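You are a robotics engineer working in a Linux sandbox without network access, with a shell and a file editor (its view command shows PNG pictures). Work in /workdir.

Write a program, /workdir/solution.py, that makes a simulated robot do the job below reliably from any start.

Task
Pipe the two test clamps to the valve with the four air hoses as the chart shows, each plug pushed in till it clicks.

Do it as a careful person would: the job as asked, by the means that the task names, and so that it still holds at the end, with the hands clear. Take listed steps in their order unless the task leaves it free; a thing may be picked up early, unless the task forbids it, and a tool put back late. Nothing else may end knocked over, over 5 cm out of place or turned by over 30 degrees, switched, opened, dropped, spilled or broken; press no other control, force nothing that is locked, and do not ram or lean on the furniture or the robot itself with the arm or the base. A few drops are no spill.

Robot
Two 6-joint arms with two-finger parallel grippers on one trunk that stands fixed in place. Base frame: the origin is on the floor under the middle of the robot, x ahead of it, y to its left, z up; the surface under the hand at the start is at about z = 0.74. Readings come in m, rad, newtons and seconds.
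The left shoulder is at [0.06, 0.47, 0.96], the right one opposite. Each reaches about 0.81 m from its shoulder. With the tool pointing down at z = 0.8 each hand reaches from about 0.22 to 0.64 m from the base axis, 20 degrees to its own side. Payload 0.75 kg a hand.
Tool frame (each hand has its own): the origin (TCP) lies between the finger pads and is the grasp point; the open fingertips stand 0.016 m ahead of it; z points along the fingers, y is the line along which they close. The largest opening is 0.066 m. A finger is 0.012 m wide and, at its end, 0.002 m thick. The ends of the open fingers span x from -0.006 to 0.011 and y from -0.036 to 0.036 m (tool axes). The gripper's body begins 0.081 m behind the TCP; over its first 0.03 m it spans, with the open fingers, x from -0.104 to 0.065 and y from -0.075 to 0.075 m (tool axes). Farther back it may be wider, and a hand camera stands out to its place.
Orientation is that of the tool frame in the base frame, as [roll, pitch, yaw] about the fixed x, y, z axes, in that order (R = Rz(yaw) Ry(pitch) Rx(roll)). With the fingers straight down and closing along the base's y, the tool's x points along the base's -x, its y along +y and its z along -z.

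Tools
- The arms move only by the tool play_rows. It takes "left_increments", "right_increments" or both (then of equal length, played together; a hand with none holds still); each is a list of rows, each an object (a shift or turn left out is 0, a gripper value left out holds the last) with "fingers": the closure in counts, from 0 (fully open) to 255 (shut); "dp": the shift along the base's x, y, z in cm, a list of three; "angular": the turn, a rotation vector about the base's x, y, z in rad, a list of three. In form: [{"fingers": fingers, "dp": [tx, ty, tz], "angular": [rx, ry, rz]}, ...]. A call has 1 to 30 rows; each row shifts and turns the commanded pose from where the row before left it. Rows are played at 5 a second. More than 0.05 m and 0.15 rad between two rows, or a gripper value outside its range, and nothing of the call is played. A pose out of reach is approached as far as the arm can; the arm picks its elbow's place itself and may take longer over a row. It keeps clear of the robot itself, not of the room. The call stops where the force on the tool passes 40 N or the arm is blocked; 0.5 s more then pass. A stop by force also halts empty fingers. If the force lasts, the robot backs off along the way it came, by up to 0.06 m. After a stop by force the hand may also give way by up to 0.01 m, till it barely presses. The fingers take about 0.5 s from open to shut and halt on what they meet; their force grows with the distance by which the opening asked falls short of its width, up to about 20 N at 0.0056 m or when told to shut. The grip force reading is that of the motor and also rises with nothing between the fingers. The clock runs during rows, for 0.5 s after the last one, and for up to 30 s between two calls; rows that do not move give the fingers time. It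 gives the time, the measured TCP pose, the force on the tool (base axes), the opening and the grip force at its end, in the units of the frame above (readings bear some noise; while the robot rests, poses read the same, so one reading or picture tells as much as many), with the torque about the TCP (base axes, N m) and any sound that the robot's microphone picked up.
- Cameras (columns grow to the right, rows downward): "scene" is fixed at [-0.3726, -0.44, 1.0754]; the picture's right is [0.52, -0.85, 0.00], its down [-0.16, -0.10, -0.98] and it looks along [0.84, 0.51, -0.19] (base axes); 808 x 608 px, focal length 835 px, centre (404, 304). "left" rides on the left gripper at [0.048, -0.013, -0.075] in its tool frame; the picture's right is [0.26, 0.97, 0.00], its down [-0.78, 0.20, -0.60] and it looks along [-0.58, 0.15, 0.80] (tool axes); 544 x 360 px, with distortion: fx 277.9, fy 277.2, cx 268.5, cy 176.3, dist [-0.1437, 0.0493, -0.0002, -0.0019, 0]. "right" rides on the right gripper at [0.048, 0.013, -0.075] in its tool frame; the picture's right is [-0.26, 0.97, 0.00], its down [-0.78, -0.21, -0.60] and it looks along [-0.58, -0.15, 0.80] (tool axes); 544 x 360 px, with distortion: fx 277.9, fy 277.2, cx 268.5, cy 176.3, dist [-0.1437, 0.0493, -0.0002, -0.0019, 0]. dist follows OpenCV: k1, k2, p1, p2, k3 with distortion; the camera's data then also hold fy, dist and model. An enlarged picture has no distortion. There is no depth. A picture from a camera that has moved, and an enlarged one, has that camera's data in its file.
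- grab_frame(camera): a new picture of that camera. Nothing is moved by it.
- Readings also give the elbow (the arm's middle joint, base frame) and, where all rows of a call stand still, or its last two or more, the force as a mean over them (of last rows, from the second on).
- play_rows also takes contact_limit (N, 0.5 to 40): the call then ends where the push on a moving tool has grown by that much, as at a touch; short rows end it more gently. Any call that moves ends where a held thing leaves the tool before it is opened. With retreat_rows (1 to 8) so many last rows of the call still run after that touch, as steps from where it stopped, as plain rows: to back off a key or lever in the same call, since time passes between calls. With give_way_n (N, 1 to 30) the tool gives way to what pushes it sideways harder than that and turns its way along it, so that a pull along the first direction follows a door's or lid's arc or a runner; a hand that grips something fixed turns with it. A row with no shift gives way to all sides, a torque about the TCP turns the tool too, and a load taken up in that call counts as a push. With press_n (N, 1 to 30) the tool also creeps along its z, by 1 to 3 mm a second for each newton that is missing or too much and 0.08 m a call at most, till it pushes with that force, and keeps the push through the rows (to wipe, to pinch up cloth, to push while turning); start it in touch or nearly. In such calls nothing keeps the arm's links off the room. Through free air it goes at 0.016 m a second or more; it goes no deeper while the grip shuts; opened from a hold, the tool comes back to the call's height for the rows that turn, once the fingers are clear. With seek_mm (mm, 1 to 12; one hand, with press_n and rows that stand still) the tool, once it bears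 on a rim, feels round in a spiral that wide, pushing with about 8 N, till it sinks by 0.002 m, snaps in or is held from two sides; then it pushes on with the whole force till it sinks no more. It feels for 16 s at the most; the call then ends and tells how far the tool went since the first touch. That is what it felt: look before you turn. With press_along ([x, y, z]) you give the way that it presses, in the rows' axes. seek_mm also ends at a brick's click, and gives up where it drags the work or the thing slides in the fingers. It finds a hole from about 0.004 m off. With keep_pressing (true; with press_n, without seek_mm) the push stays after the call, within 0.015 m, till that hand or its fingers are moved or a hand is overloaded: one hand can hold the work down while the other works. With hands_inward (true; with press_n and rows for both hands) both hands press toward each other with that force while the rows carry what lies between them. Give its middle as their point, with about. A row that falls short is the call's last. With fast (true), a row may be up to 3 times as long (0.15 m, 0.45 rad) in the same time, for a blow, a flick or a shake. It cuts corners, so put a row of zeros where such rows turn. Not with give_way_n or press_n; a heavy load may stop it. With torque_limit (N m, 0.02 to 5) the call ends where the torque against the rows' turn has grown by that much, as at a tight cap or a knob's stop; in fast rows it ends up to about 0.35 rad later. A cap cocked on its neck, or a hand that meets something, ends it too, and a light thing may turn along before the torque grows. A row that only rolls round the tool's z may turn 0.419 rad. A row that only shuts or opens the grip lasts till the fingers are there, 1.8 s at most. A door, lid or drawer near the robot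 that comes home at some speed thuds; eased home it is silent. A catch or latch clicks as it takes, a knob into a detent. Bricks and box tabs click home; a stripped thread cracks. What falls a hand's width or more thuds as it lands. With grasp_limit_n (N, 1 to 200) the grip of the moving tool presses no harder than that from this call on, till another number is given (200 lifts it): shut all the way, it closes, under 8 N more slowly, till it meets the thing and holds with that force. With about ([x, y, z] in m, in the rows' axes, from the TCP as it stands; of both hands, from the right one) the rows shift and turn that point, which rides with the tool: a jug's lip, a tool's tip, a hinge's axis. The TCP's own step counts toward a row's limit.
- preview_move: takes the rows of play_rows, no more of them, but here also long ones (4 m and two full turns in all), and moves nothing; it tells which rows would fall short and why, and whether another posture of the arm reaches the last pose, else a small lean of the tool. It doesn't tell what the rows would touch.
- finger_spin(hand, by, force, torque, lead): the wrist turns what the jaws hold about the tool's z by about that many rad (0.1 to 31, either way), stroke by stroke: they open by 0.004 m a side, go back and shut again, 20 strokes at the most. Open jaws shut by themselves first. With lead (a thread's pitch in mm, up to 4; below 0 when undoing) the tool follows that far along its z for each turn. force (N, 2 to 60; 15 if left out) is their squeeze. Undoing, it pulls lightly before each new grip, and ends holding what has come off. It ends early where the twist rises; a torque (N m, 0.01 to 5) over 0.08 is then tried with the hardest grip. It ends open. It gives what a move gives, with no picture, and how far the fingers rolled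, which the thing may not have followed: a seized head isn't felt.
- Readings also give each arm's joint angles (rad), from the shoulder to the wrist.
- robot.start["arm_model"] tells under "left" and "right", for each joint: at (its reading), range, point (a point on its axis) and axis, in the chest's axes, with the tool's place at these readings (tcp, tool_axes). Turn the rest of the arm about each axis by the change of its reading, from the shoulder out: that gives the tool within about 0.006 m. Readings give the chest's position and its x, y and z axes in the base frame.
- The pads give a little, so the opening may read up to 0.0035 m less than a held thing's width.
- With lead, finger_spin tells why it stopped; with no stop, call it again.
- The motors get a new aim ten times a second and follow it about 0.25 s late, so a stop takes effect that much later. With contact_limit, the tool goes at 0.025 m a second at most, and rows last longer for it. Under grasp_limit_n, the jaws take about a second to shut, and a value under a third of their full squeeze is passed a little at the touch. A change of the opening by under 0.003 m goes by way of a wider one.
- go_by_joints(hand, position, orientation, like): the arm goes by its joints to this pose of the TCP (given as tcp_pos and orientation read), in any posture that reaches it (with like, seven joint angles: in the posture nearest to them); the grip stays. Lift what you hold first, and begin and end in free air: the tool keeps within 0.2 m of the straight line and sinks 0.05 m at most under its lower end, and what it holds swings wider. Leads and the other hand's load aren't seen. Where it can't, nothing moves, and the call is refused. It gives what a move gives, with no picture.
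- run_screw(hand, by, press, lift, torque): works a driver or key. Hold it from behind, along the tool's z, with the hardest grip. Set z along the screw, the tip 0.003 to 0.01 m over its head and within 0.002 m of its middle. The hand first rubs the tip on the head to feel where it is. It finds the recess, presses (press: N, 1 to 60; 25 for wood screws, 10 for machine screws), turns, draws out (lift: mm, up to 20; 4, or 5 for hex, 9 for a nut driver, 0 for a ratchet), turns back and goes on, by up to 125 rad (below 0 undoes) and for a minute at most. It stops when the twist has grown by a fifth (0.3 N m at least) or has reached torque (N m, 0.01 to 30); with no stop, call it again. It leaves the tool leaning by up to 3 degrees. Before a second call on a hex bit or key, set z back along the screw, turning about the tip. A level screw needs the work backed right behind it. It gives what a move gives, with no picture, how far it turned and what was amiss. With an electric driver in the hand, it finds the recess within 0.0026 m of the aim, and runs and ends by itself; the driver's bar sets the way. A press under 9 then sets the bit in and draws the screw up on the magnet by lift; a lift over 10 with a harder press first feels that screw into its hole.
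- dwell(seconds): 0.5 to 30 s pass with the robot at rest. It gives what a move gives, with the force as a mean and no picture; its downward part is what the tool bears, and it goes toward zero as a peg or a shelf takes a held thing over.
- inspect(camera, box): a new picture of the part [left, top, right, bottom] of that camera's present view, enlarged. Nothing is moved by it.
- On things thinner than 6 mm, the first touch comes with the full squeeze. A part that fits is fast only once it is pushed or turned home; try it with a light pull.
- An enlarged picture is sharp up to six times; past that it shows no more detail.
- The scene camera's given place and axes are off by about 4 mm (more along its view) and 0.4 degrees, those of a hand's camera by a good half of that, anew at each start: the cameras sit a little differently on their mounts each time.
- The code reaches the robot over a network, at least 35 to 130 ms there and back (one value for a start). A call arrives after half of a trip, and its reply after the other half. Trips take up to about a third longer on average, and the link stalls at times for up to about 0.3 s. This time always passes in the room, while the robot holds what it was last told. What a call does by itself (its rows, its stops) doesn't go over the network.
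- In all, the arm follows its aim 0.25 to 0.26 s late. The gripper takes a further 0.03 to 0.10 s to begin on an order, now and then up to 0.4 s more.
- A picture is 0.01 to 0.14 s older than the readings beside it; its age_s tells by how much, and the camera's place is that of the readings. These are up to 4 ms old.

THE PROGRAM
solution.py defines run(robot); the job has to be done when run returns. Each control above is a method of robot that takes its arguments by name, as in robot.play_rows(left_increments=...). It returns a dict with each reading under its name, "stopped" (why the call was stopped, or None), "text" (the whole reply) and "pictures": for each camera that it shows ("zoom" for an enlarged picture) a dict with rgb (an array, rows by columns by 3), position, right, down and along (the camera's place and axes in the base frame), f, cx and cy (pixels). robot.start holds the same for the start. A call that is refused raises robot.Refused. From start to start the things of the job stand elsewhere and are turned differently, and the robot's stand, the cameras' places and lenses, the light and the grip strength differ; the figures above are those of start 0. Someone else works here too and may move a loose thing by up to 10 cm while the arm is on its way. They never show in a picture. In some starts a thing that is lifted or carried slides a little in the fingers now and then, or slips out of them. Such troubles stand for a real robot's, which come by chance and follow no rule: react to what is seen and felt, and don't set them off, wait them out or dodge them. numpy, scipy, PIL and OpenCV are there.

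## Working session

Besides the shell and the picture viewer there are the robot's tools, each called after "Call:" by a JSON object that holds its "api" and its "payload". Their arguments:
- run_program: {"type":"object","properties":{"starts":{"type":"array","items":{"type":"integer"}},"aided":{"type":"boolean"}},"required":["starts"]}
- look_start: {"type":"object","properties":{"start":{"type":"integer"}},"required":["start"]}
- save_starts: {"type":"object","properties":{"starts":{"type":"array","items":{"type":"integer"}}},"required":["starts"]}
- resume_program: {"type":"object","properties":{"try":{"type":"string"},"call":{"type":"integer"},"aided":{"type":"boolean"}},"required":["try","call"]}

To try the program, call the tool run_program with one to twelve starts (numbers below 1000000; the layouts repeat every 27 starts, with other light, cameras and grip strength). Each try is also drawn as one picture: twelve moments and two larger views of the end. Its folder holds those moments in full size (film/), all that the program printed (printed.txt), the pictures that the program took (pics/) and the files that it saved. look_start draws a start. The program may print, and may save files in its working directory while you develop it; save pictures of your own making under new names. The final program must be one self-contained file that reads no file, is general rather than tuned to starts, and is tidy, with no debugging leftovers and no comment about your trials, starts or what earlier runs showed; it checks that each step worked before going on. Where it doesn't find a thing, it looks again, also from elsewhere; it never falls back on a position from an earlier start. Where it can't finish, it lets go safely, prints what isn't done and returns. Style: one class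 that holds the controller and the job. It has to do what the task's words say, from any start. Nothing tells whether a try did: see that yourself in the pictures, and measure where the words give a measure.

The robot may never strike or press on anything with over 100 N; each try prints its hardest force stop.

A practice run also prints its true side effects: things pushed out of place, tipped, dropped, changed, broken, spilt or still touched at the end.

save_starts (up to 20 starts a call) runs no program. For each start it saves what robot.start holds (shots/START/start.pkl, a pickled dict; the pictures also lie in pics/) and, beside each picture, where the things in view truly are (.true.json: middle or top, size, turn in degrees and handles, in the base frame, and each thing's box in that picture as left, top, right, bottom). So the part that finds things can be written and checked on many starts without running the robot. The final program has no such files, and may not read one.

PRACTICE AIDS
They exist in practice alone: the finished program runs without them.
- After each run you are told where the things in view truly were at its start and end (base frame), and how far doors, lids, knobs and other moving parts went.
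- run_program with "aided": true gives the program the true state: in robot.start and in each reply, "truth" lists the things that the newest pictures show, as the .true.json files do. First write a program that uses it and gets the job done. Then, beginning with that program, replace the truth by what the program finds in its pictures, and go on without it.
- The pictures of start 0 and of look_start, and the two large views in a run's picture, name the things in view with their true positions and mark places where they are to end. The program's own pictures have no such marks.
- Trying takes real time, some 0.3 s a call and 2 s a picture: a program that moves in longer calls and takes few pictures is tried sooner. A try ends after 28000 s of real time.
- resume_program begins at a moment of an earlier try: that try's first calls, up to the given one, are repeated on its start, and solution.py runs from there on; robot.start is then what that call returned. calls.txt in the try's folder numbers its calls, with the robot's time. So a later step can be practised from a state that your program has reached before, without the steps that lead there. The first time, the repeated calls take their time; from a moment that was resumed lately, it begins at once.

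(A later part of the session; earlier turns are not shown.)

View /workdir/tmp/p1.png

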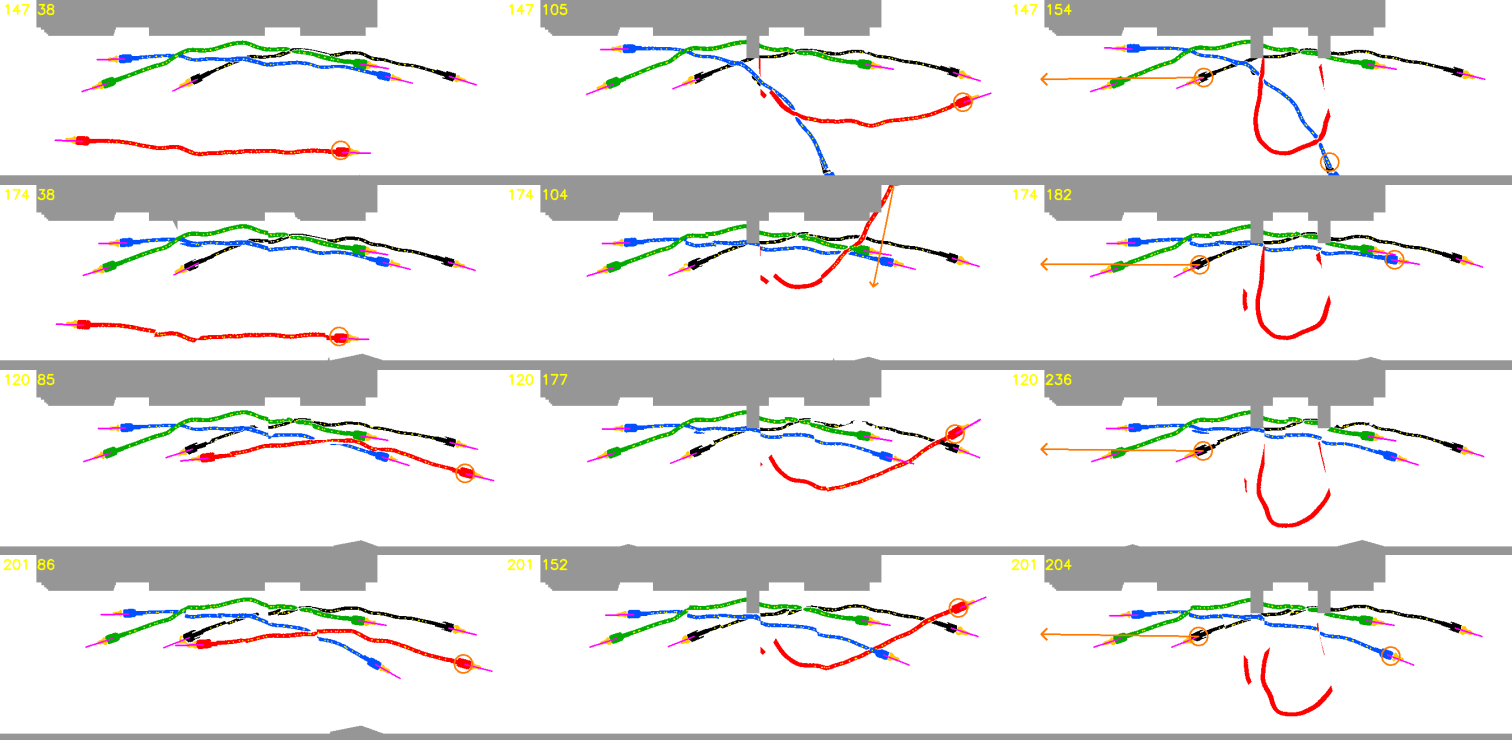

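```bash
cd /workdir; wc -l prog.py; sed -n 1,330p prog.py
```

```text
1246 prog.py
"""Pipes the two test clamps to the valve with the four air hoses.

Lengths are in metres. All places are in the rig's frame: its origin is on the bench under the
middle of the row of ports, x goes into the ports, y to the left and z up. A pose is
[x, y, z, heading, tilt, roll], the angles in degrees; a held plug points along the heading.
"""
from itertools import combinations, product
from types import SimpleNamespace

import cv2
import numpy as np
from scipy import ndimage
from scipy.optimize import least_squares
from scipy.spatial import cKDTree
from scipy.spatial.transform import Rotation

# The chart: each hose's port on the valve and on its clamp, the inner loops first.
CHART = {"black": ("B1", "SILL OPEN"), "red": ("B2", "BELT SHUT"),
         "blue": ("A1", "SILL SHUT"), "green": ("A2", "BELT OPEN")}
# Hues as seen against the bench: the direction in log-chroma and the strength at which they begin.
HUES = {"red": (3, 0.18), "brass": (-72, 0.06), "green": (-157, 0.08), "blue": (132, 0.17)}

# The rig: its ports, and its blocks as (front, y, half width, height).
PORTS = {name: np.array([0, y, 0.040]) for name, y in [
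    ("SILL SHUT", 0.255), ("SILL OPEN", 0.195), ("A1", 0.075), ("B1", 0.025),
    ("A2", -0.025), ("B2", -0.075), ("BELT SHUT", -0.195), ("BELT OPEN", -0.255)]}
ROW = np.array(list(PORTS.values()))
BLOCKS = [(0, 0, 0.1, 0.075), (0.005, 0.05, 0.015, 0.1), (0, 0.225, 0.055, 0.075),
          (0.035, 0.225, 0.035, 0.135), (0.015, 0.15, 0.15, 0.012)]
PORT_RADIUS, PORT_BORE = 0.0097, 0.0053
BENCH_HEIGHT, BENCH_END = 0.74, 0.65
STAND_FRONT, STAND_HEIGHT = 0.183, 0.1
GRID = np.stack(np.meshgrid(np.arange(-0.32, 0.1, 0.001), np.arange(-0.62, 0.62, 0.001),
                            [0.005], indexing="ij"), -1)[:, :, 0].astype(np.float32)

# A plug, from the middle of its sleeve towards its tip: (material, [(length, radius), ...]).
PLUG = [("other", [(-0.04, 0.0033), (-0.0205, 0.0033)]),
        ("other", [(-0.0205, 0.0037), (-0.011, 0.0055)]),
        ("sleeve", [(-0.011, 0.0066), (-0.0102, 0.0074), (0.0102, 0.0074), (0.011, 0.0068)]),
        ("brass", [(0.011, 0.007), (0.0175, 0.007)]),
        ("brass", [(0.0175, 0.0035), (0.0285, 0.0035), (0.031, 0.0025), (0.032, 0.0005)])]
MATERIALS = ["other", "sleeve", "brass"]
EDGE_NOISE = 1.0
ENTERED, SEATED, PLUG_END = 0.004, 0.0145, 0.035
NOSE, SLEEVE_RADIUS = 0.032, 0.0075
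HOSE_RADIUS, HOSE_LENGTH, BEND_RADIUS = 0.0033, 0.465, 0.115

# The arm: the half width of each joint's friction band (rad) and its stiffness (N m/rad).
JOINTS = [0, 1, 3, 4, 5, 6]
PLAY = np.array([0.002, 0.019, 0.008, 0, 0, 0])
STIFFNESS = np.array([140, 320, 290, 76, 220, 200])
MOST_SAG = 0.08
WRIST, REACH, FULL_REACH, TWIST = 0.2, 0.575, 0.595, 156
FINGERS_DOWN = np.diag([-1.0, 1.0, -1.0])
FINGERTIP, FINGER_SLOPE, FULL_OPENING = 0.016, 0.35, 0.066
GRIPPER = np.array(
    [(x * (0.006 + FINGER_SLOPE * d), y * (0.0145 + 0.42 * d), FINGERTIP - d)
     for d in np.arange(0.004, 0.09, 0.008) for x in (-1, 0, 1) for y in (-1, 1)]
    + [(x * (0.035 - abs(y) / 5), y, -0.08) for x in np.linspace(-1, 1, 5) for y in np.linspace(-0.075, 0.075, 11)]
    + [(x, y, z) for x, z in ((0.075, -0.07), (-0.06, -0.1), (-0.104, -0.1)) for y in (-0.02, 0, 0.02)])
FINGER_END = np.array([(0.002 + x * (0.006 + 0.24 * d), y * (0.002 + 0.38 * d), FINGERTIP - d)
                       for d in (0, 0.012) for x in (-1, 1) for y in (0, 1)])
TILT = 25

# Poses of the left hand (mirrored for the right one) and the picture rows that are enlarged.
BARE_VIEWS = np.array([[-0.14, 0.48, 0.2, 0, 0, 0], [-0.08, 0.42, 0.2, 0, 0, 0]])
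ROW_VIEW = np.array([-0.22, 0.10, 0.29, -15, 35, 0])
PORT_VIEWS = np.array([[-0.16, 0.26, 0.19, 0, 20, 0], [-0.15, 0.06, 0.15, 0, 20, 0],
                       [-0.16, 0.10, 0.19, 35, 15, 0], [-0.15, 0.30, 0.17, -50, 15, 0]])
WATCH = np.array([-0.09, 0.25, 0.49, 90, -35, -5])
ELSEWHERE = np.array([[0, 0, 0, 0, 0, 0], [0.02, 0.05, 0, 0, 0, 0], [-0.04, -0.03, 0, 0, 0, 0]])
LOOKOUTS = np.array([[-0.26, 0.24, 0.45, 90, -20, 0], [-0.26, 0.2, 0.45, 90, -52, 0], [-0.26, 0.04, 0.44, 90, -52, 0]])
DRAWING = np.array([[-0.1, 0.5, 0.08, 90, 30, 0], [-0.09, 0.6, 0.22, 90, 50, 0], [-0.07, 0.6, 0.38, 90, 62, 0]])
HANGING = np.array([-0.04, 0.45, 0.5, 90, 55, 0])
LAYING = np.array([[-0.03, 0.38, 0.5, -88, 42, 0], [-0.035, 0.32, 0.45, -88, 42, 0], [-0.045, 0.19, 0.36, -88, 35, 0],
                   [-0.055, 0.08, 0.24, -88, 30, 0], [-0.065, 0.01, 0.14, -88, TILT, 0], [-0.075, 0, 0.06, -85, TILT, 0]])
SET_ASIDE = np.array([-0.07, 0, 0.018, -20, TILT, 0])
WHOLE, HALVES, HOVER, SLIT = (0, 360), [(0, 205), (155, 360)], (0, 180), (100, 250)
# Where the plug is aimed, push after push, from where the port is seen (to the arm's side, up).
AIMS = np.array([[0, 0, 0], [0, 0, 1.5], [0, -1.2, -0.7], [0, 1.2, -0.7]]) / 1000
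ROUNDS, LAYINGS = 30, 4


def turn(vector):
    return Rotation.from_rotvec(vector).as_matrix()


def turn_between(a, b):
    return Rotation.from_matrix(b @ a.T).as_rotvec()


def tool_axes(pose):
    heading, tilt, roll = np.asarray(pose, float)[..., 3:].T
    angles = np.stack([heading, roll, -tilt], -1)
    return Rotation.from_euler("ZXY", angles, degrees=True).as_matrix() @ FINGERS_DOWN


def shifted(pose, shift):
    return np.concatenate([pose[..., :3] + shift, pose[..., 3:]], -1)


def drawn_back(pose, distance):
    return shifted(pose, -distance * tool_axes(pose)[..., 2])


def wrap(angle, about=0):
    return (angle - about + 180) % 360 - 180 + about


def along(heading):
    return np.stack([np.cos(np.radians(heading)), np.sin(np.radians(heading))], -1)


def heading_of(vector):
    return np.degrees(np.arctan2(vector[..., 1], vector[..., 0]))


def length(vector):
    return np.linalg.norm(vector, axis=-1)


def sample(image, points):
    """The values of a top-view image at these places."""
    cells = np.rint((points[..., :2] - GRID[0, 0, :2]) * 1000).astype(int)
    cells = np.clip(cells, 0, np.array(image.shape) - 1)
    return image[cells[..., 0], cells[..., 1]]


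def blur(image, sigma):
    return cv2.GaussianBlur(image.astype(np.float32), (0, 0), sigma)


def median(image, size):
    return cv2.medianBlur(np.clip(image * 200 + 128, 0, 255).astype(np.uint8), size) / 200 - 0.64


def shade(tint, name):
    """How clearly (0 to 1) each log-chroma value has the named hue."""
    direction, faint = HUES[name]
    tint = tint * np.exp(-1j * np.radians(direction))
    return np.clip((tint.real - abs(tint.imag) - faint) / 0.24, 0, 1).astype(np.float32)


def greyness(tint):
    """How clearly (0 to 1) each log-chroma value is neutral, unlike a shadow on the bench."""
    tint = blur(tint.real, 1) + 1j * blur(tint.imag, 1)
    return np.clip(1.9 - abs(tint - (-0.04 + 0.12j)) / 0.09, 0, 1)


def disc(size):
    return cv2.getStructuringElement(cv2.MORPH_ELLIPSE, (size, size))


def grown(mask, size):
    return cv2.dilate(mask.astype(np.uint8), disc(size)) > 0


def solid(mask, size, speck=25):
    """The mask with its highlights filled in and its specks left out."""
    mask = cv2.morphologyEx(mask.astype(np.uint8), cv2.MORPH_CLOSE, disc(size))
    _, labels, stats, _ = cv2.connectedComponentsWithStats(mask)
    return (stats[:, cv2.CC_STAT_AREA] > speck)[labels] & (mask > 0)


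def under_loop(colour, places):
    """Whether the fitted hose of this colour covers plugs at these places that point away from the middle."""
    legs = np.array([PORTS[name][1] for name in CHART[colour]])
    ahead = (legs - places[..., 1:2]) * np.sign(legs)
    return (abs(ahead - 0.01) < 0.05).any(-1) | (ahead.prod(-1) < 0) & (places[..., 0] < -0.15)


def project(view, points):
    seen = (points - view.place) @ (view.axes @ view.lens.T)
    return seen[..., :2] / np.maximum(seen[..., 2:], 1e-3)


def rays(view, pixels):
    return np.insert(pixels, 2, 1, axis=-1) @ (view.axes @ np.linalg.inv(view.lens)).T


def unproject(view, pixels, height):
    ray = rays(view, pixels)
    return view.place + ray * (height - view.place[2]) / np.minimum(ray[..., 2:], -1e-3)


def past_fingers(view, ray, margin):
    """Which of these lines of sight pass over the fingertips or between the fingers."""
    x, y, z = np.moveaxis(ray @ view.tool, -1, 0)
    eye = view.arm.eye
    half_width = 0.006 + FINGER_SLOPE * (FINGERTIP - eye[2])
    tip = (FINGERTIP - eye[2]) / np.maximum(z, 1e-6)
    enter = (eye[0] - half_width) / np.maximum(-x - FINGER_SLOPE * z, 1e-6)
    leave = np.minimum(tip, (eye[0] + half_width) / np.maximum(FINGER_SLOPE * z - x, 1e-6))
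    widest = np.maximum(abs(eye[1] + enter * y), abs(eye[1] + leave * y))
    return (eye[0] + tip * x > 0.011 + margin) | (widest < view.gap / 2 - margin)


def plug_parts(centre, axis):
    """A plug as convex parts: (material, points)."""
    across = np.cross(axis, [0, 0, 1]) / np.hypot(axis[0], axis[1])
    rim = along(np.arange(0, 360, 15)) @ [across, np.cross(axis, across)]
    return [(material, np.concatenate([centre + s * axis + r * rim for s, r in rings]))
            for material, rings in PLUG]


def plug_axis(layout):
    """The direction of a held plug in the tool's frame."""
    tilt, skew = np.radians(layout[3:5])
    return np.array([-np.cos(tilt), skew, np.sin(tilt)])


def port_parts(centre):
    corners = np.insert(along(np.arange(30, 390, 60)), 0, 0, axis=1)
    return [("brass", centre + PORT_RADIUS * corners), ("other", centre + PORT_BORE * corners - [1e-4, 0, 0])]


def outline(view, parts):
    """Points on the visible borders of the materials, as blends of the parts' points.

    Gives their blends, their outward normals in the picture and their materials.
    """
    pixels = project(view, np.concatenate([points for _, points in parts]))
    firsts = np.cumsum([0] + [len(points) for _, points in parts])
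    drawing = np.zeros(view.light.shape, np.uint8)
    blends, normals, materials = [], [], []
    for index in np.argsort([-length(points.mean(0) - view.place) for _, points in parts]):
        material, own = MATERIALS.index(parts[index][0]), pixels[firsts[index]:firsts[index + 1]]
        hull = firsts[index] + cv2.convexHull(own.astype(np.float32), returnPoints=False).ravel()
        cv2.fillConvexPoly(drawing, np.rint(pixels[hull]).astype(np.int32), material)
        for a, b in zip(hull, np.roll(hull, -1)):
            side = pixels[b] - pixels[a]
            count = int(length(side) / 2) + 1
            for share, sign in product((np.arange(count) + 0.5) / count, (1, -1)):
                blends.append(np.bincount([a, b], [1 - share, share], len(pixels)))
                normals.append(sign * side[::-1] * [1, -1] / length(side))
    blends, normals = np.array(blends), np.array(normals)
    inside, outside = (ndimage.map_coordinates(drawing, (blends @ pixels + reach * normals).T[::-1], order=0, cval=9)
                       for reach in (-2, 2))
    visible = (inside != outside) & (inside > 0) & (np.maximum(inside, outside) < 9)
    return blends[visible], normals[visible], inside[visible]


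def fit_outline(view, maps, parts_of, x, expected, spread):
    """The parameters, near the expected ones, at which the parts' outlines lie on the materials' edges.

    Also gives the share of the outline that was found.
    """
    def pixels_of(x):
        return project(view, np.concatenate([points for _, points in parts_of(x)]))

    scale = view.lens[0, 0] / length(parts_of(x)[0][1].mean(0) - view.place)
    maps = np.stack([blur(maps[name], 0.7) for name in MATERIALS[1:]])
    for reach in scale * np.geomspace(0.004, 0.0005, 14):
        blends, normals, materials = outline(view, parts_of(x))
        points = blends @ pixels_of(x)
        offsets = np.linspace(-2, 2, 33) * reach
        columns, rows = np.moveaxis(points[:, None] + offsets[:, None] * normals[:, None], -1, 0)
        profiles = ndimage.map_coordinates(maps, [materials[:, None] - 1 + 0 * rows, rows, columns], order=1, mode="nearest")
        drops = np.maximum(-np.gradient(profiles, axis=1), 0) * np.exp(-(offsets / reach) ** 2 / 2)
        misses = drops ** 2 @ offsets / ((drops ** 2).sum(1) + 1e-9)
        trust = np.clip(drops.sum(1) * 3 - 0.3, 0, 1) / (1 + (2 * misses / reach) ** 2)
        slopes = np.array([((blends @ pixels_of(x + step) - points) * normals).sum(1)
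                           for step in np.diag(spread) / 100]) * 100
        weighted = slopes * trust / (EDGE_NOISE * reach) ** 2
        x = x + spread * np.linalg.solve(weighted @ slopes.T + np.eye(len(x)), weighted @ misses + (expected - x) / spread)
    return x, trust.mean()


class Piping:
    def __init__(self, robot):
        self.robot = robot
        self.reply = robot.start
        self.origin, self.frame = np.array([0.49, 0, BENCH_HEIGHT]), np.eye(3)
        self.arms = [self.make_arm("left", 1), self.make_arm("right", -1)]
        self.arms[1].other, self.arms[0].other = self.arms
        self.sightings = []
        self.edge = -0.3
        self.fitted = set()
        self.tries = dict.fromkeys(CHART, 0)
        self.tried_spots = []
        self.heard, self.popped, self.finished = "", False, False
        self.heights = self.obstacles()

    def obstacles(self, margin=0.004):
        """The height of the rig and its fitted plugs over each place on the bench."""
        blocks = [(front, side * y, half_width, height) for front, y, half_width, height in BLOCKS for side in (1, -1)]
        blocks += [(-0.04, PORTS[name][1], SLEEVE_RADIUS, PORTS[name][2] + SLEEVE_RADIUS) for name in self.fitted]
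        return np.max([(height + margin) * (GRID[..., 0] > front - margin) * (abs(GRID[..., 1] - y) < half_width + margin)
                       for front, y, half_width, height in blocks], axis=0)

    # ---- The arms ----

    def make_arm(self, name, side):
        model, camera = self.reply["arm_model"][name], self.reply["pictures"][name]
        chest = np.array(self.reply["chest position"])
        axes = np.array(model["axis"])[JOINTS]
        tcp, tool = self.reading(name)
        arm = SimpleNamespace(
            name=name, side=side, mirror=np.array([1, side, 1, side, 1, side]),
            rest=np.array(model["at"])[JOINTS], points=np.array(model["point"])[JOINTS] + chest,
            axes=axes / length(axes)[:, None], tcp=model["tcp"] + chest,
            tool=Rotation.from_matrix(np.transpose(model["tool_axes"])).as_matrix(),
            mount=(camera["position"] - tcp) @ tool,
            eye_axes=tool.T @ np.c_[camera["right"], camera["down"], camera["along"]],
            limits=(np.array(model["range"])[JOINTS] + [0.1, -0.1]).T,
            offset=np.zeros(6), sag=np.zeros(6), bench=0.07 - 0.17j,
            bias=np.array([0, -0.0005 * side, 0.001]), put_down=None)
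        self.read(arm)
        arm.aim, arm.eye = arm.q, arm.mount
        return arm

    def reading(self, name):
        turned = Rotation.from_euler("xyz", self.reply[name + "_orientation"])
        return np.array(self.reply[name + "_tcp_pos"]), turned.as_matrix()

    def read(self, arm):
        coarse = np.array(self.reply[arm.name + "_joint angles"])[JOINTS]
        arm.q = self.inverse(arm, *self.reading(arm.name), coarse)
        arm.gap = self.reply[arm.name + "_finger_gap"]
        arm.force = np.array(self.reply[arm.name + "_contact_force"]) @ self.frame

    @staticmethod
    def forward(arm, q):
        """The tool's place, axes and Jacobian in the base frame."""
        R, shift, axes, points = np.eye(3), np.zeros(3), [], []
        for axis, point, step in zip(arm.axes, arm.points, turn(arm.axes * (q - arm.rest)[:, None])):
            axes.append(R @ axis)
            points.append(R @ point + shift)
            shift = shift + R @ (point - step @ point)
            R = R @ step
```

```bash
cd /workdir; sed -n 330,680p prog.py
```

```text
            R = R @ step
        tcp = R @ arm.tcp + shift
        return tcp, R @ arm.tool, np.hstack([np.cross(axes, tcp - np.array(points)), axes]).T

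    def inverse(self, arm, tcp, tool, q):
        for _ in range(30):
            p, R, J = self.forward(arm, q)
            error = np.r_[tcp - p, turn_between(R, tool)]
            if abs(error).max() < 1e-6:
                break
            step = np.linalg.solve(J.T @ J + 1e-6 * np.eye(6), J.T @ error)
            q = q + step * min(1, 0.4 / abs(step).max())
        return q

    def hand(self, arm, q):
        """The tool's true place and axes at these joint readings."""
        p, R, _ = self.forward(arm, q + arm.offset)
        return (p - self.origin) @ self.frame, self.frame.T @ R

    def joints(self, arm, pose, q):
        """The joint readings, near q, at which the tool truly has this pose."""
        place, axes = self.origin + self.frame @ pose[:3], self.frame @ tool_axes(pose)
        return self.inverse(arm, place, axes, q + arm.offset) - arm.offset

    def pose(self, arm):
        p, R = self.hand(arm, arm.q)
        heading, roll, tilt = Rotation.from_matrix(R @ FINGERS_DOWN).as_euler("ZXY", degrees=True)
        return self.unwound(arm, np.r_[p, heading, -tilt, roll])

    def to_wrist(self, arm, poses):
        return drawn_back(poses, WRIST)[..., :3] - (arm.points[1] - self.origin) @ self.frame

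    def unwound(self, arm, pose):
        """The pose with its heading counted so that the wrist stays within its range."""
        return np.r_[pose[:3], wrap(pose[3], heading_of(self.to_wrist(arm, pose))), pose[4:]]

    def overreach(self, arm, poses):
        """How far the poses lie beyond the arm's reach; a degree of twist counts as 1 mm."""
        wrist = self.to_wrist(arm, poses)
        twist = abs(wrap(poses[..., 3] - heading_of(wrist)))
        return np.max([length(wrist) - REACH, 0.19 - length(wrist), (twist - TWIST) / 1000], axis=0)

    def within_reach(self, arm, pose):
        wrist, reach = self.to_wrist(arm, pose), np.interp(pose[2], [0.15, 0.4], [FULL_REACH, REACH])
        return shifted(pose, wrist * (min(1, reach / length(wrist)) - 1))

    def collides(self, poses):
        points = poses[..., None, :3] + GRIPPER @ np.swapaxes(tool_axes(poses), -1, -2)
        heights = np.maximum(sample(self.heights, points), STAND_HEIGHT * (points[..., 0] < STAND_FRONT - self.origin[0]))
        return ((heights > 0) & (points[..., 2] < heights) | (abs(points[..., 1]) > BENCH_END)).any(-1)

    def listen(self, reply):
        sounds = "".join(line for line in reply["text"].splitlines() if "heard" in line)
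        self.heard += sounds
        self.popped |= "pop" in sounds
        return reply

    def send(self, arm, rows):
        self.reply = self.listen(self.robot.play_rows(**{arm.name + "_increments": rows}))
        for each in self.arms:
            self.read(each)
        if self.reply["stopped"]:
            arm.aim = arm.q
            raise RuntimeError(f"the {arm.name} arm was stopped: {self.reply['stopped']}")
        if "out of reach" in self.reply["text"]:
            arm.aim = arm.q + arm.sag
            raise RuntimeError(f"the {arm.name} arm fell short")

    def aim(self, arm, aims):
        """Leads the commanded pose through these joint angles."""
        rows, last = [], self.forward(arm, arm.aim)
        for aim in aims:
            now = self.forward(arm, aim)
            shift, twist = now[0] - last[0], turn_between(last[1], now[1])
            count = int(max(length(shift) / 0.04, length(twist) / 0.14)) + 1
            rows += [{"dp": list(100 * shift / count), "angular": list(twist / count)}] * count
            last = now
        arm.aim = aims[-1]
        for first in range(0, len(rows), 30):
            self.send(arm, rows[first:first + 30])

    def move(self, arm, *goals, pace=0.025, learn=True):
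        """Goes through the poses; each joint is led by its friction band and its sag."""
        path = [self.pose(arm)]
        for goal in goals:
            way = self.unwound(arm, goal) - path[-1]
            count = int(max(length(way[:3]) / pace, abs(way[3:]).max() / (280 * pace))) + 1
            path += list(np.linspace(path[-1], path[-1] + way, count + 1)[1:])
        q = before = arm.q
        lead, aims = np.clip(arm.aim - arm.q - arm.sag, -PLAY, PLAY), []
        for pose in path[1:]:
            step = np.clip(self.joints(arm, self.within_reach(arm, pose), q), *arm.limits) - q
            q = q + step
            lead = lead + (PLAY * np.sign(step) - lead) * np.minimum(abs(step) / 0.001, 1)
            aims.append(q + arm.sag + lead)
        self.aim(arm, aims)
        if learn:
            lag = arm.aim - arm.q
            sag = np.where(abs(arm.q - before) > 0.002, lag - lead, np.clip(arm.sag, lag - PLAY, lag + PLAY))
            if abs(sag).max() < MOST_SAG:
                arm.sag = arm.sag + (sag - arm.sag) * 0.6
            else:
                arm.aim = arm.q + arm.sag + lead

    def advance(self, arm, line, step, learn=True):
        """Steps along a line parallel to x, far enough that neither shoulder nor elbow has to turn back."""
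        here = np.r_[self.pose(arm)[0], line[1:]]
        q = self.joints(arm, here, arm.q)
        rates = (self.joints(arm, shifted(here, [0.001, 0, 0]), q) - q) / 0.001
        ahead = np.clip(((arm.q - q) / rates)[1:3].max(), 0, 0.003)
        self.move(arm, shifted(here, [ahead + step, 0, 0]), learn=learn)

    def press(self, arm, line, force):
        """Presses along a line parallel to x: towards the rig, or away from it with a force below 0."""
        q = self.joints(arm, np.r_[self.pose(arm)[0] + 0.001 * np.sign(force), line[1:]], arm.q)
        J, inwards = self.forward(arm, q)[2], np.r_[self.frame[:, 0], 0, 0, 0]
        lead = PLAY * np.clip(np.linalg.solve(J, inwards) * 2, -1, 1) * np.sign(force)
        self.aim(arm, [q + arm.sag + lead + force * inwards @ J / STIFFNESS])

    def park(self, arm, variant=0):
        """Lifts the hand clear, to where its camera overlooks this arm's half of the bench."""
        too_far = max(self.origin[0] - 0.47, 0)
        pose = (WATCH + ELSEWHERE[variant % len(ELSEWHERE)] - too_far * np.array([1, 0, 0, 0, 0, 110])) * arm.mirror
        pose[1] -= self.origin[1]
        if length(self.pose(arm)[:3] - pose[:3]) > 0.02:
            self.move(arm, pose, pace=0.035)
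        if arm.gap < 0.06:
            self.set_fingers(arm, FULL_OPENING)

    def set_fingers(self, arm, opening):
        self.send(arm, [{"fingers": max(int(round(255 * (1 - opening / FULL_OPENING))), 0)}])

    # ---- Finding the rig ----

    def picture(self, arm, rows):
        half = (rows[1] - rows[0]) * 272 // 360
        box = [272 - half, rows[0], 272 + half, rows[1]]
        data = self.listen(self.robot.inspect(camera=arm.name, box=box))["pictures"]["zoom"]
        tool = np.c_[data["right"], data["down"], data["along"]] @ arm.eye_axes.T
        tool = Rotation.from_matrix(tool).as_matrix()
        red, green, blue = np.moveaxis(np.log(blur(data["rgb"], 0.6) + 10), -1, 0)
        return self.locate(SimpleNamespace(
            arm=arm, gap=arm.gap, q=self.inverse(arm, data["position"] - tool @ arm.mount, tool, arm.q),
            light=(red + green + blue) / 3, tint=red - green + 1j * (blue - green) - arm.bench,
            lens=np.array([[data["f"], 0, data["cx"]], [0, data["f"], data["cy"]], [0, 0, 1]])))

    def locate(self, view):
        view.tcp, view.tool = self.hand(view.arm, view.q)
        view.place, view.axes = view.tcp + view.tool @ view.arm.eye, view.tool @ view.arm.eye_axes
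        return view

    def find_fingertips(self, arm):
        """Corrects the camera's place on the hand by where it sees the fingertips against the bare bench."""
        def parts(x):
            end = FINGER_END + [0, view.gap / 2, 0]
            return [("sleeve", view.tcp + (x + end * [1, side, 1]) @ view.tool.T) for side in (1, -1)]

        self.set_fingers(arm, 0.045)
        for pose in BARE_VIEWS:
            self.move(arm, pose * arm.mirror, pace=0.035)
            view = self.picture(arm, HOVER)
            dark = np.clip((np.percentile(view.light, 80) - view.light - 0.3) / 1.2, 0, 1)
            x, found = fit_outline(view, {"sleeve": dark, "brass": 0 * dark}, parts, np.zeros(3), 0, np.full(3, 0.004))
            if found > 0.25:
                arm.eye = arm.eye - x
                break

    @staticmethod
    def brass_spots(view):
        """The pixels at the middle of all things of about a port's size that are brassier than their surroundings."""
        around = median(view.tint.real, 31) + 1j * median(view.tint.imag, 31)
        brass = ndimage.binary_fill_holes(solid(shade(view.tint - around, "brass") > 0.2, 5, 6))
        _, _, stats, pixels = cv2.connectedComponentsWithStats(brass.astype(np.uint8))
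        distance = length(unproject(view, pixels, ROW[0, 2]) - view.place)
        size = np.sqrt(stats[:, cv2.CC_STAT_AREA]) * distance / view.lens[0, 0]
        return pixels[(size > 0.004) & (size < 0.022) & (distance < 0.8)]

    def match_row(self, view):
        """Picks out the row of ports by its spacing."""
        pixels = self.brass_spots(view)
        spots, row = unproject(view, pixels, ROW[0, 2]) @ [1, 1j, 0], ROW @ [1, 1j, 0]
        best, match = 5.2, None
        for first, second, (a, b) in product(spots, spots, combinations(row, 2)):
            scale = (second - first) / (b - a)
            if abs(scale - 1) < 0.4:
                misses = abs(first + scale * (row[:, None] - a) - spots) / 0.012
                score = np.maximum(1 - misses.min(1) ** 2, 0).sum()
                if score > best:
                    hit = misses.min(1) < 1
                    best, match = score, (view, ROW[hit], pixels[misses.argmin(1)[hit]])
        return match

    def match_near(self, view):
        """Pairs each port with the brass spot where it is expected."""
        pixels = self.brass_spots(view)
        misses = length(unproject(view, pixels, ROW[0, 2]) - ROW[:, None])
        clear = past_fingers(view, ROW - view.place, 0.002)
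        inside = (abs(project(view, ROW) / view.light.shape[::-1] - 0.5) < 0.475).all(1)
        hit = ((misses < 0.02).sum(1) == 1) & clear & inside
        return (view, ROW[hit], pixels[misses[hit].argmin(1)]) if hit.any() else None

    def calibrate(self):
        """Fits the rig's place and the offsets of the joint readings to all sightings of ports."""
        def misfit(x):
            self.origin, self.frame = x[:3].copy(), turn([0, 0, x[3]])
            for arm, offset in zip(self.arms, x[4:].reshape(2, 6)):
                arm.offset = offset.copy()
            misses = [(project(self.locate(view), places) - pixels).ravel() / view.lens[0, 0] / 0.008
                      for view, places, pixels in self.sightings]
            return np.concatenate(misses + [x[4:] / 0.03, [(x[2] - BENCH_HEIGHT) / 0.002]])

        yaw = np.radians(heading_of(self.frame[:, 0]))
        start = np.r_[self.origin, yaw, self.arms[0].offset, self.arms[1].offset]
        misfit(least_squares(misfit, start, loss="soft_l1", f_scale=2, x_scale=0.02).x)

    def balance_white(self, view):
        """Notes the bench's colour as this camera shows it, unless the bench is overexposed."""
        seen, flat = self.visible(view)
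        seen &= GRID[..., 0] > -0.2
        if np.median(flat(view.light)[seen]) < np.log(240):
            view.arm.bench += np.median(flat(view.tint.real)[seen]) + 1j * np.median(flat(view.tint.imag)[seen])

    def find_edge(self, view):
        """The x of the bench's front edge, where the picture turns dark."""
        seen, flat = self.visible(self.locate(view))
        light = np.ma.median(np.ma.array(flat(view.light), mask=~seen), axis=1)
        x = GRID[5:-5, 0, 0]
        drops = np.ma.filled(light[10:] - light[:-10], 0) * (x < -0.15)
        return x[drops >= 0.8 * drops.max()].max()

    def find_rig(self, variant):
        from_above = []
        for arm in self.arms:
            self.find_fingertips(arm)
            self.park(arm, variant)
            from_above.append(self.picture(arm, WHOLE))
            self.balance_white(from_above[-1])
            for tilt in (0, -8, 8, -16, 16):
                self.move(arm, (ROW_VIEW + ELSEWHERE[variant] + [0, 0, 0, 0, tilt, 0]) * arm.mirror)
                match = self.match_row(self.picture(arm, WHOLE))
                if match:
                    break
            else:
                raise RuntimeError(f"the {arm.name} camera does not find the ports")
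            self.sightings.append(match)
            self.calibrate()
            for pose in PORT_VIEWS:
                self.move(arm, pose * arm.mirror)
                match = self.match_near(self.picture(arm, WHOLE))
                if match:
                    self.sightings.append(match)
                    self.calibrate()
            self.park(arm)
        self.edge = np.mean([self.find_edge(view) for view in from_above])

    # ---- Finding the hoses ----

    def visible(self, view):
        """What of the bench the picture shows, and a function that turns a picture into a top view."""
        pixels = project(view, GRID).astype(np.float32)

        def flat(image):
            return cv2.remap(image.astype(np.float32), pixels, None, cv2.INTER_LINEAR)

        seen = (flat(np.ones(view.light.shape)) > 0.99) & (GRID[..., 0] > self.edge)
        ray = GRID[seen] - view.place
        clear = past_fingers(view, ray, 0.003) & (length(ray) < 0.73)
        for height in (0.005, 0.025, 0.045, 0.075, 0.1, 0.135):
            if height < view.place[2]:
                clear &= sample(self.heights, view.place + ray * (view.place[2] - height) / -ray[:, 2:]) < height
        seen[seen] = clear
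        return seen, flat

    def top_view(self, view):
        """Adds to a picture what of the bench it shows, and a mask of each material on it."""
        view.seen, flat = self.visible(view)
        view.masks = {name: solid(view.seen & (flat(shade(view.tint, name)) > 0.3), 3) for name in HUES}
        view.masks["brass"] = solid(view.seen & (flat(shade(view.tint, "brass")) > 0.15), 5, 12)
        coloured = ndimage.binary_dilation(np.any(list(view.masks.values()), axis=0))
        light = flat(view.light)
        dark = cv2.morphologyEx(light * view.seen, cv2.MORPH_CLOSE, disc(33)) - light > 0.5
        view.masks["black"] = solid(view.seen & ~coloured & dark & (flat(greyness(view.tint)) > 0.5), 7)
        view.plugs = [plug for colour in CHART for plug in self.find_plugs(view.masks, colour)]
        for plug in view.plugs:
            forwards, sideways = ((GRID[..., :2] - plug.place[:2]) @ along(plug.heading + angle) for angle in (0, 90))
            ferrule = (abs(forwards + 0.016) < 0.009) & (abs(sideways) < 0.006)
            view.masks["black"] = solid(view.masks["black"] & ~ferrule, 1)
            view.masks[plug.colour] |= ferrule & (abs(sideways) < 0.004)
        return view

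    def survey(self, views):
        """The masks and plugs on the bench, each place taken from the picture that shows most around it."""
        views = [self.top_view(view) for view in views]
        margins = [cv2.distanceTransform(view.seen.astype(np.uint8), cv2.DIST_L2, 3) for view in views]
        source = np.argmax(margins, axis=0)
        masks = {name: np.choose(source, [view.masks[name] for view in views]) for name in views[0].masks}
        found = [(sample(margin, plug.place), plug) for view, margin in zip(views, margins) for plug in view.plugs]
        plugs = []
        for _, plug in sorted(found, key=lambda pair: -pair[0]):
            if all(other.colour != plug.colour or length(plug.place - other.place) > 0.035 for other in plugs):
                plugs.append(plug)
        return SimpleNamespace(views=views, masks=masks, plugs=sorted(plugs, key=lambda plug: -plug.score))

    def find_plugs(self, masks, colour):
        """Sleeves of this colour with brass at one end."""
        sleeves = blur(masks[colour], 4.5)
        peaks = (sleeves > 0.62) & (sleeves == cv2.dilate(sleeves, np.ones((21, 21))))
        headings = np.arange(-180, 180, 4)
        axes = np.stack([along(headings), along(headings + 90)], 1)
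        nudges = np.array(list(product(range(-6, 7, 2), repeat=2))) / 1000
        plugs = []
        for peak in GRID[peaks][:, :2]:
            def share(image, lengths, widths):
                points = np.array(list(product(lengths, widths))) / 1000 @ axes
                return sample(image, peak + nudges[:, None, None] + points).mean(-1)

            sleeve = share(masks[colour], (-9, -5, 0, 5, 9), (-5, -2, 2, 5))
            brass = share(masks["brass"], (13, 16, 19, 22, 25, 28), (-2, 0, 2))
            flanks = share(masks[colour], (-18, -8, 0, 8), (-10, 10))
            hose = share(masks[colour], (-23, -26, -29, -32), (-1, 1))
            score = sleeve + brass + (hose - flanks) / 2
            best = np.unravel_index(score.argmax(), score.shape)
            if sleeve[best] > 0.55 and brass[best] > 0.25 and score[best] > 1.4:
                plugs.append(SimpleNamespace(colour=colour, place=np.r_[peak + nudges[best[0]], SLEEVE_RADIUS],
                                             heading=headings[best[1]], radius=SLEEVE_RADIUS, score=score[best]))
        return plugs

    def scene(self, bench, colour):
        """The loose plugs and straight bits of one hose, and the clutter around them."""
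        own, anchors = bench.masks[colour], [port - [PLUG_END, 0, 0] for port in self.ports_fitted(colour)]
        others = np.any([mask for name, mask in bench.masks.items() if name != colour], axis=0)
        plugs = [plug for plug in bench.plugs if plug.colour == colour][:2 - len(anchors)]
        hoses, nose = np.any([bench.masks[name] for name in CHART if name != colour], axis=0), np.arange(0.012, 0.04, 0.002)
        for plug in plugs:
            crossed = sample(hoses & ~grown(bench.masks["brass"], 3), plug.place[:2] + nose[:, None] * along(plug.heading))
            plug.covered = (0.047 - nose[crossed]).max(initial=0)
        bits, points = [], GRID[own][:, :2]
        tree = cKDTree(points)
        for seed in points[np.unique(np.rint(points / 0.012), axis=0, return_index=True)[1]]:
            centre = points[tree.query_ball_point(seed, 0.012)].mean(0)
            near = points[tree.query_ball_point(centre, 0.012)]
            if (len(near) > 60 and all(length(centre - plug.place[:2]) > 0.032 for plug in plugs)
                    and all(length(centre - anchor[:2]) > 0.15 for anchor in anchors)):
                spread, directions = np.linalg.eigh(np.cov(near.T))
                if spread[0] < 0.003 ** 2 and spread[1] > 0.0055 ** 2:
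                    bits.append(SimpleNamespace(place=np.r_[near.mean(0), HOSE_RADIUS],
                                                heading=heading_of(directions[:, 1]), radius=HOSE_RADIUS, covered=0))
        return SimpleNamespace(colour=colour, arm=self.arm_for(colour), anchors=anchors, plugs=plugs, bits=bits,
                               own=own, others=others)

    def overview(self, variant):
```

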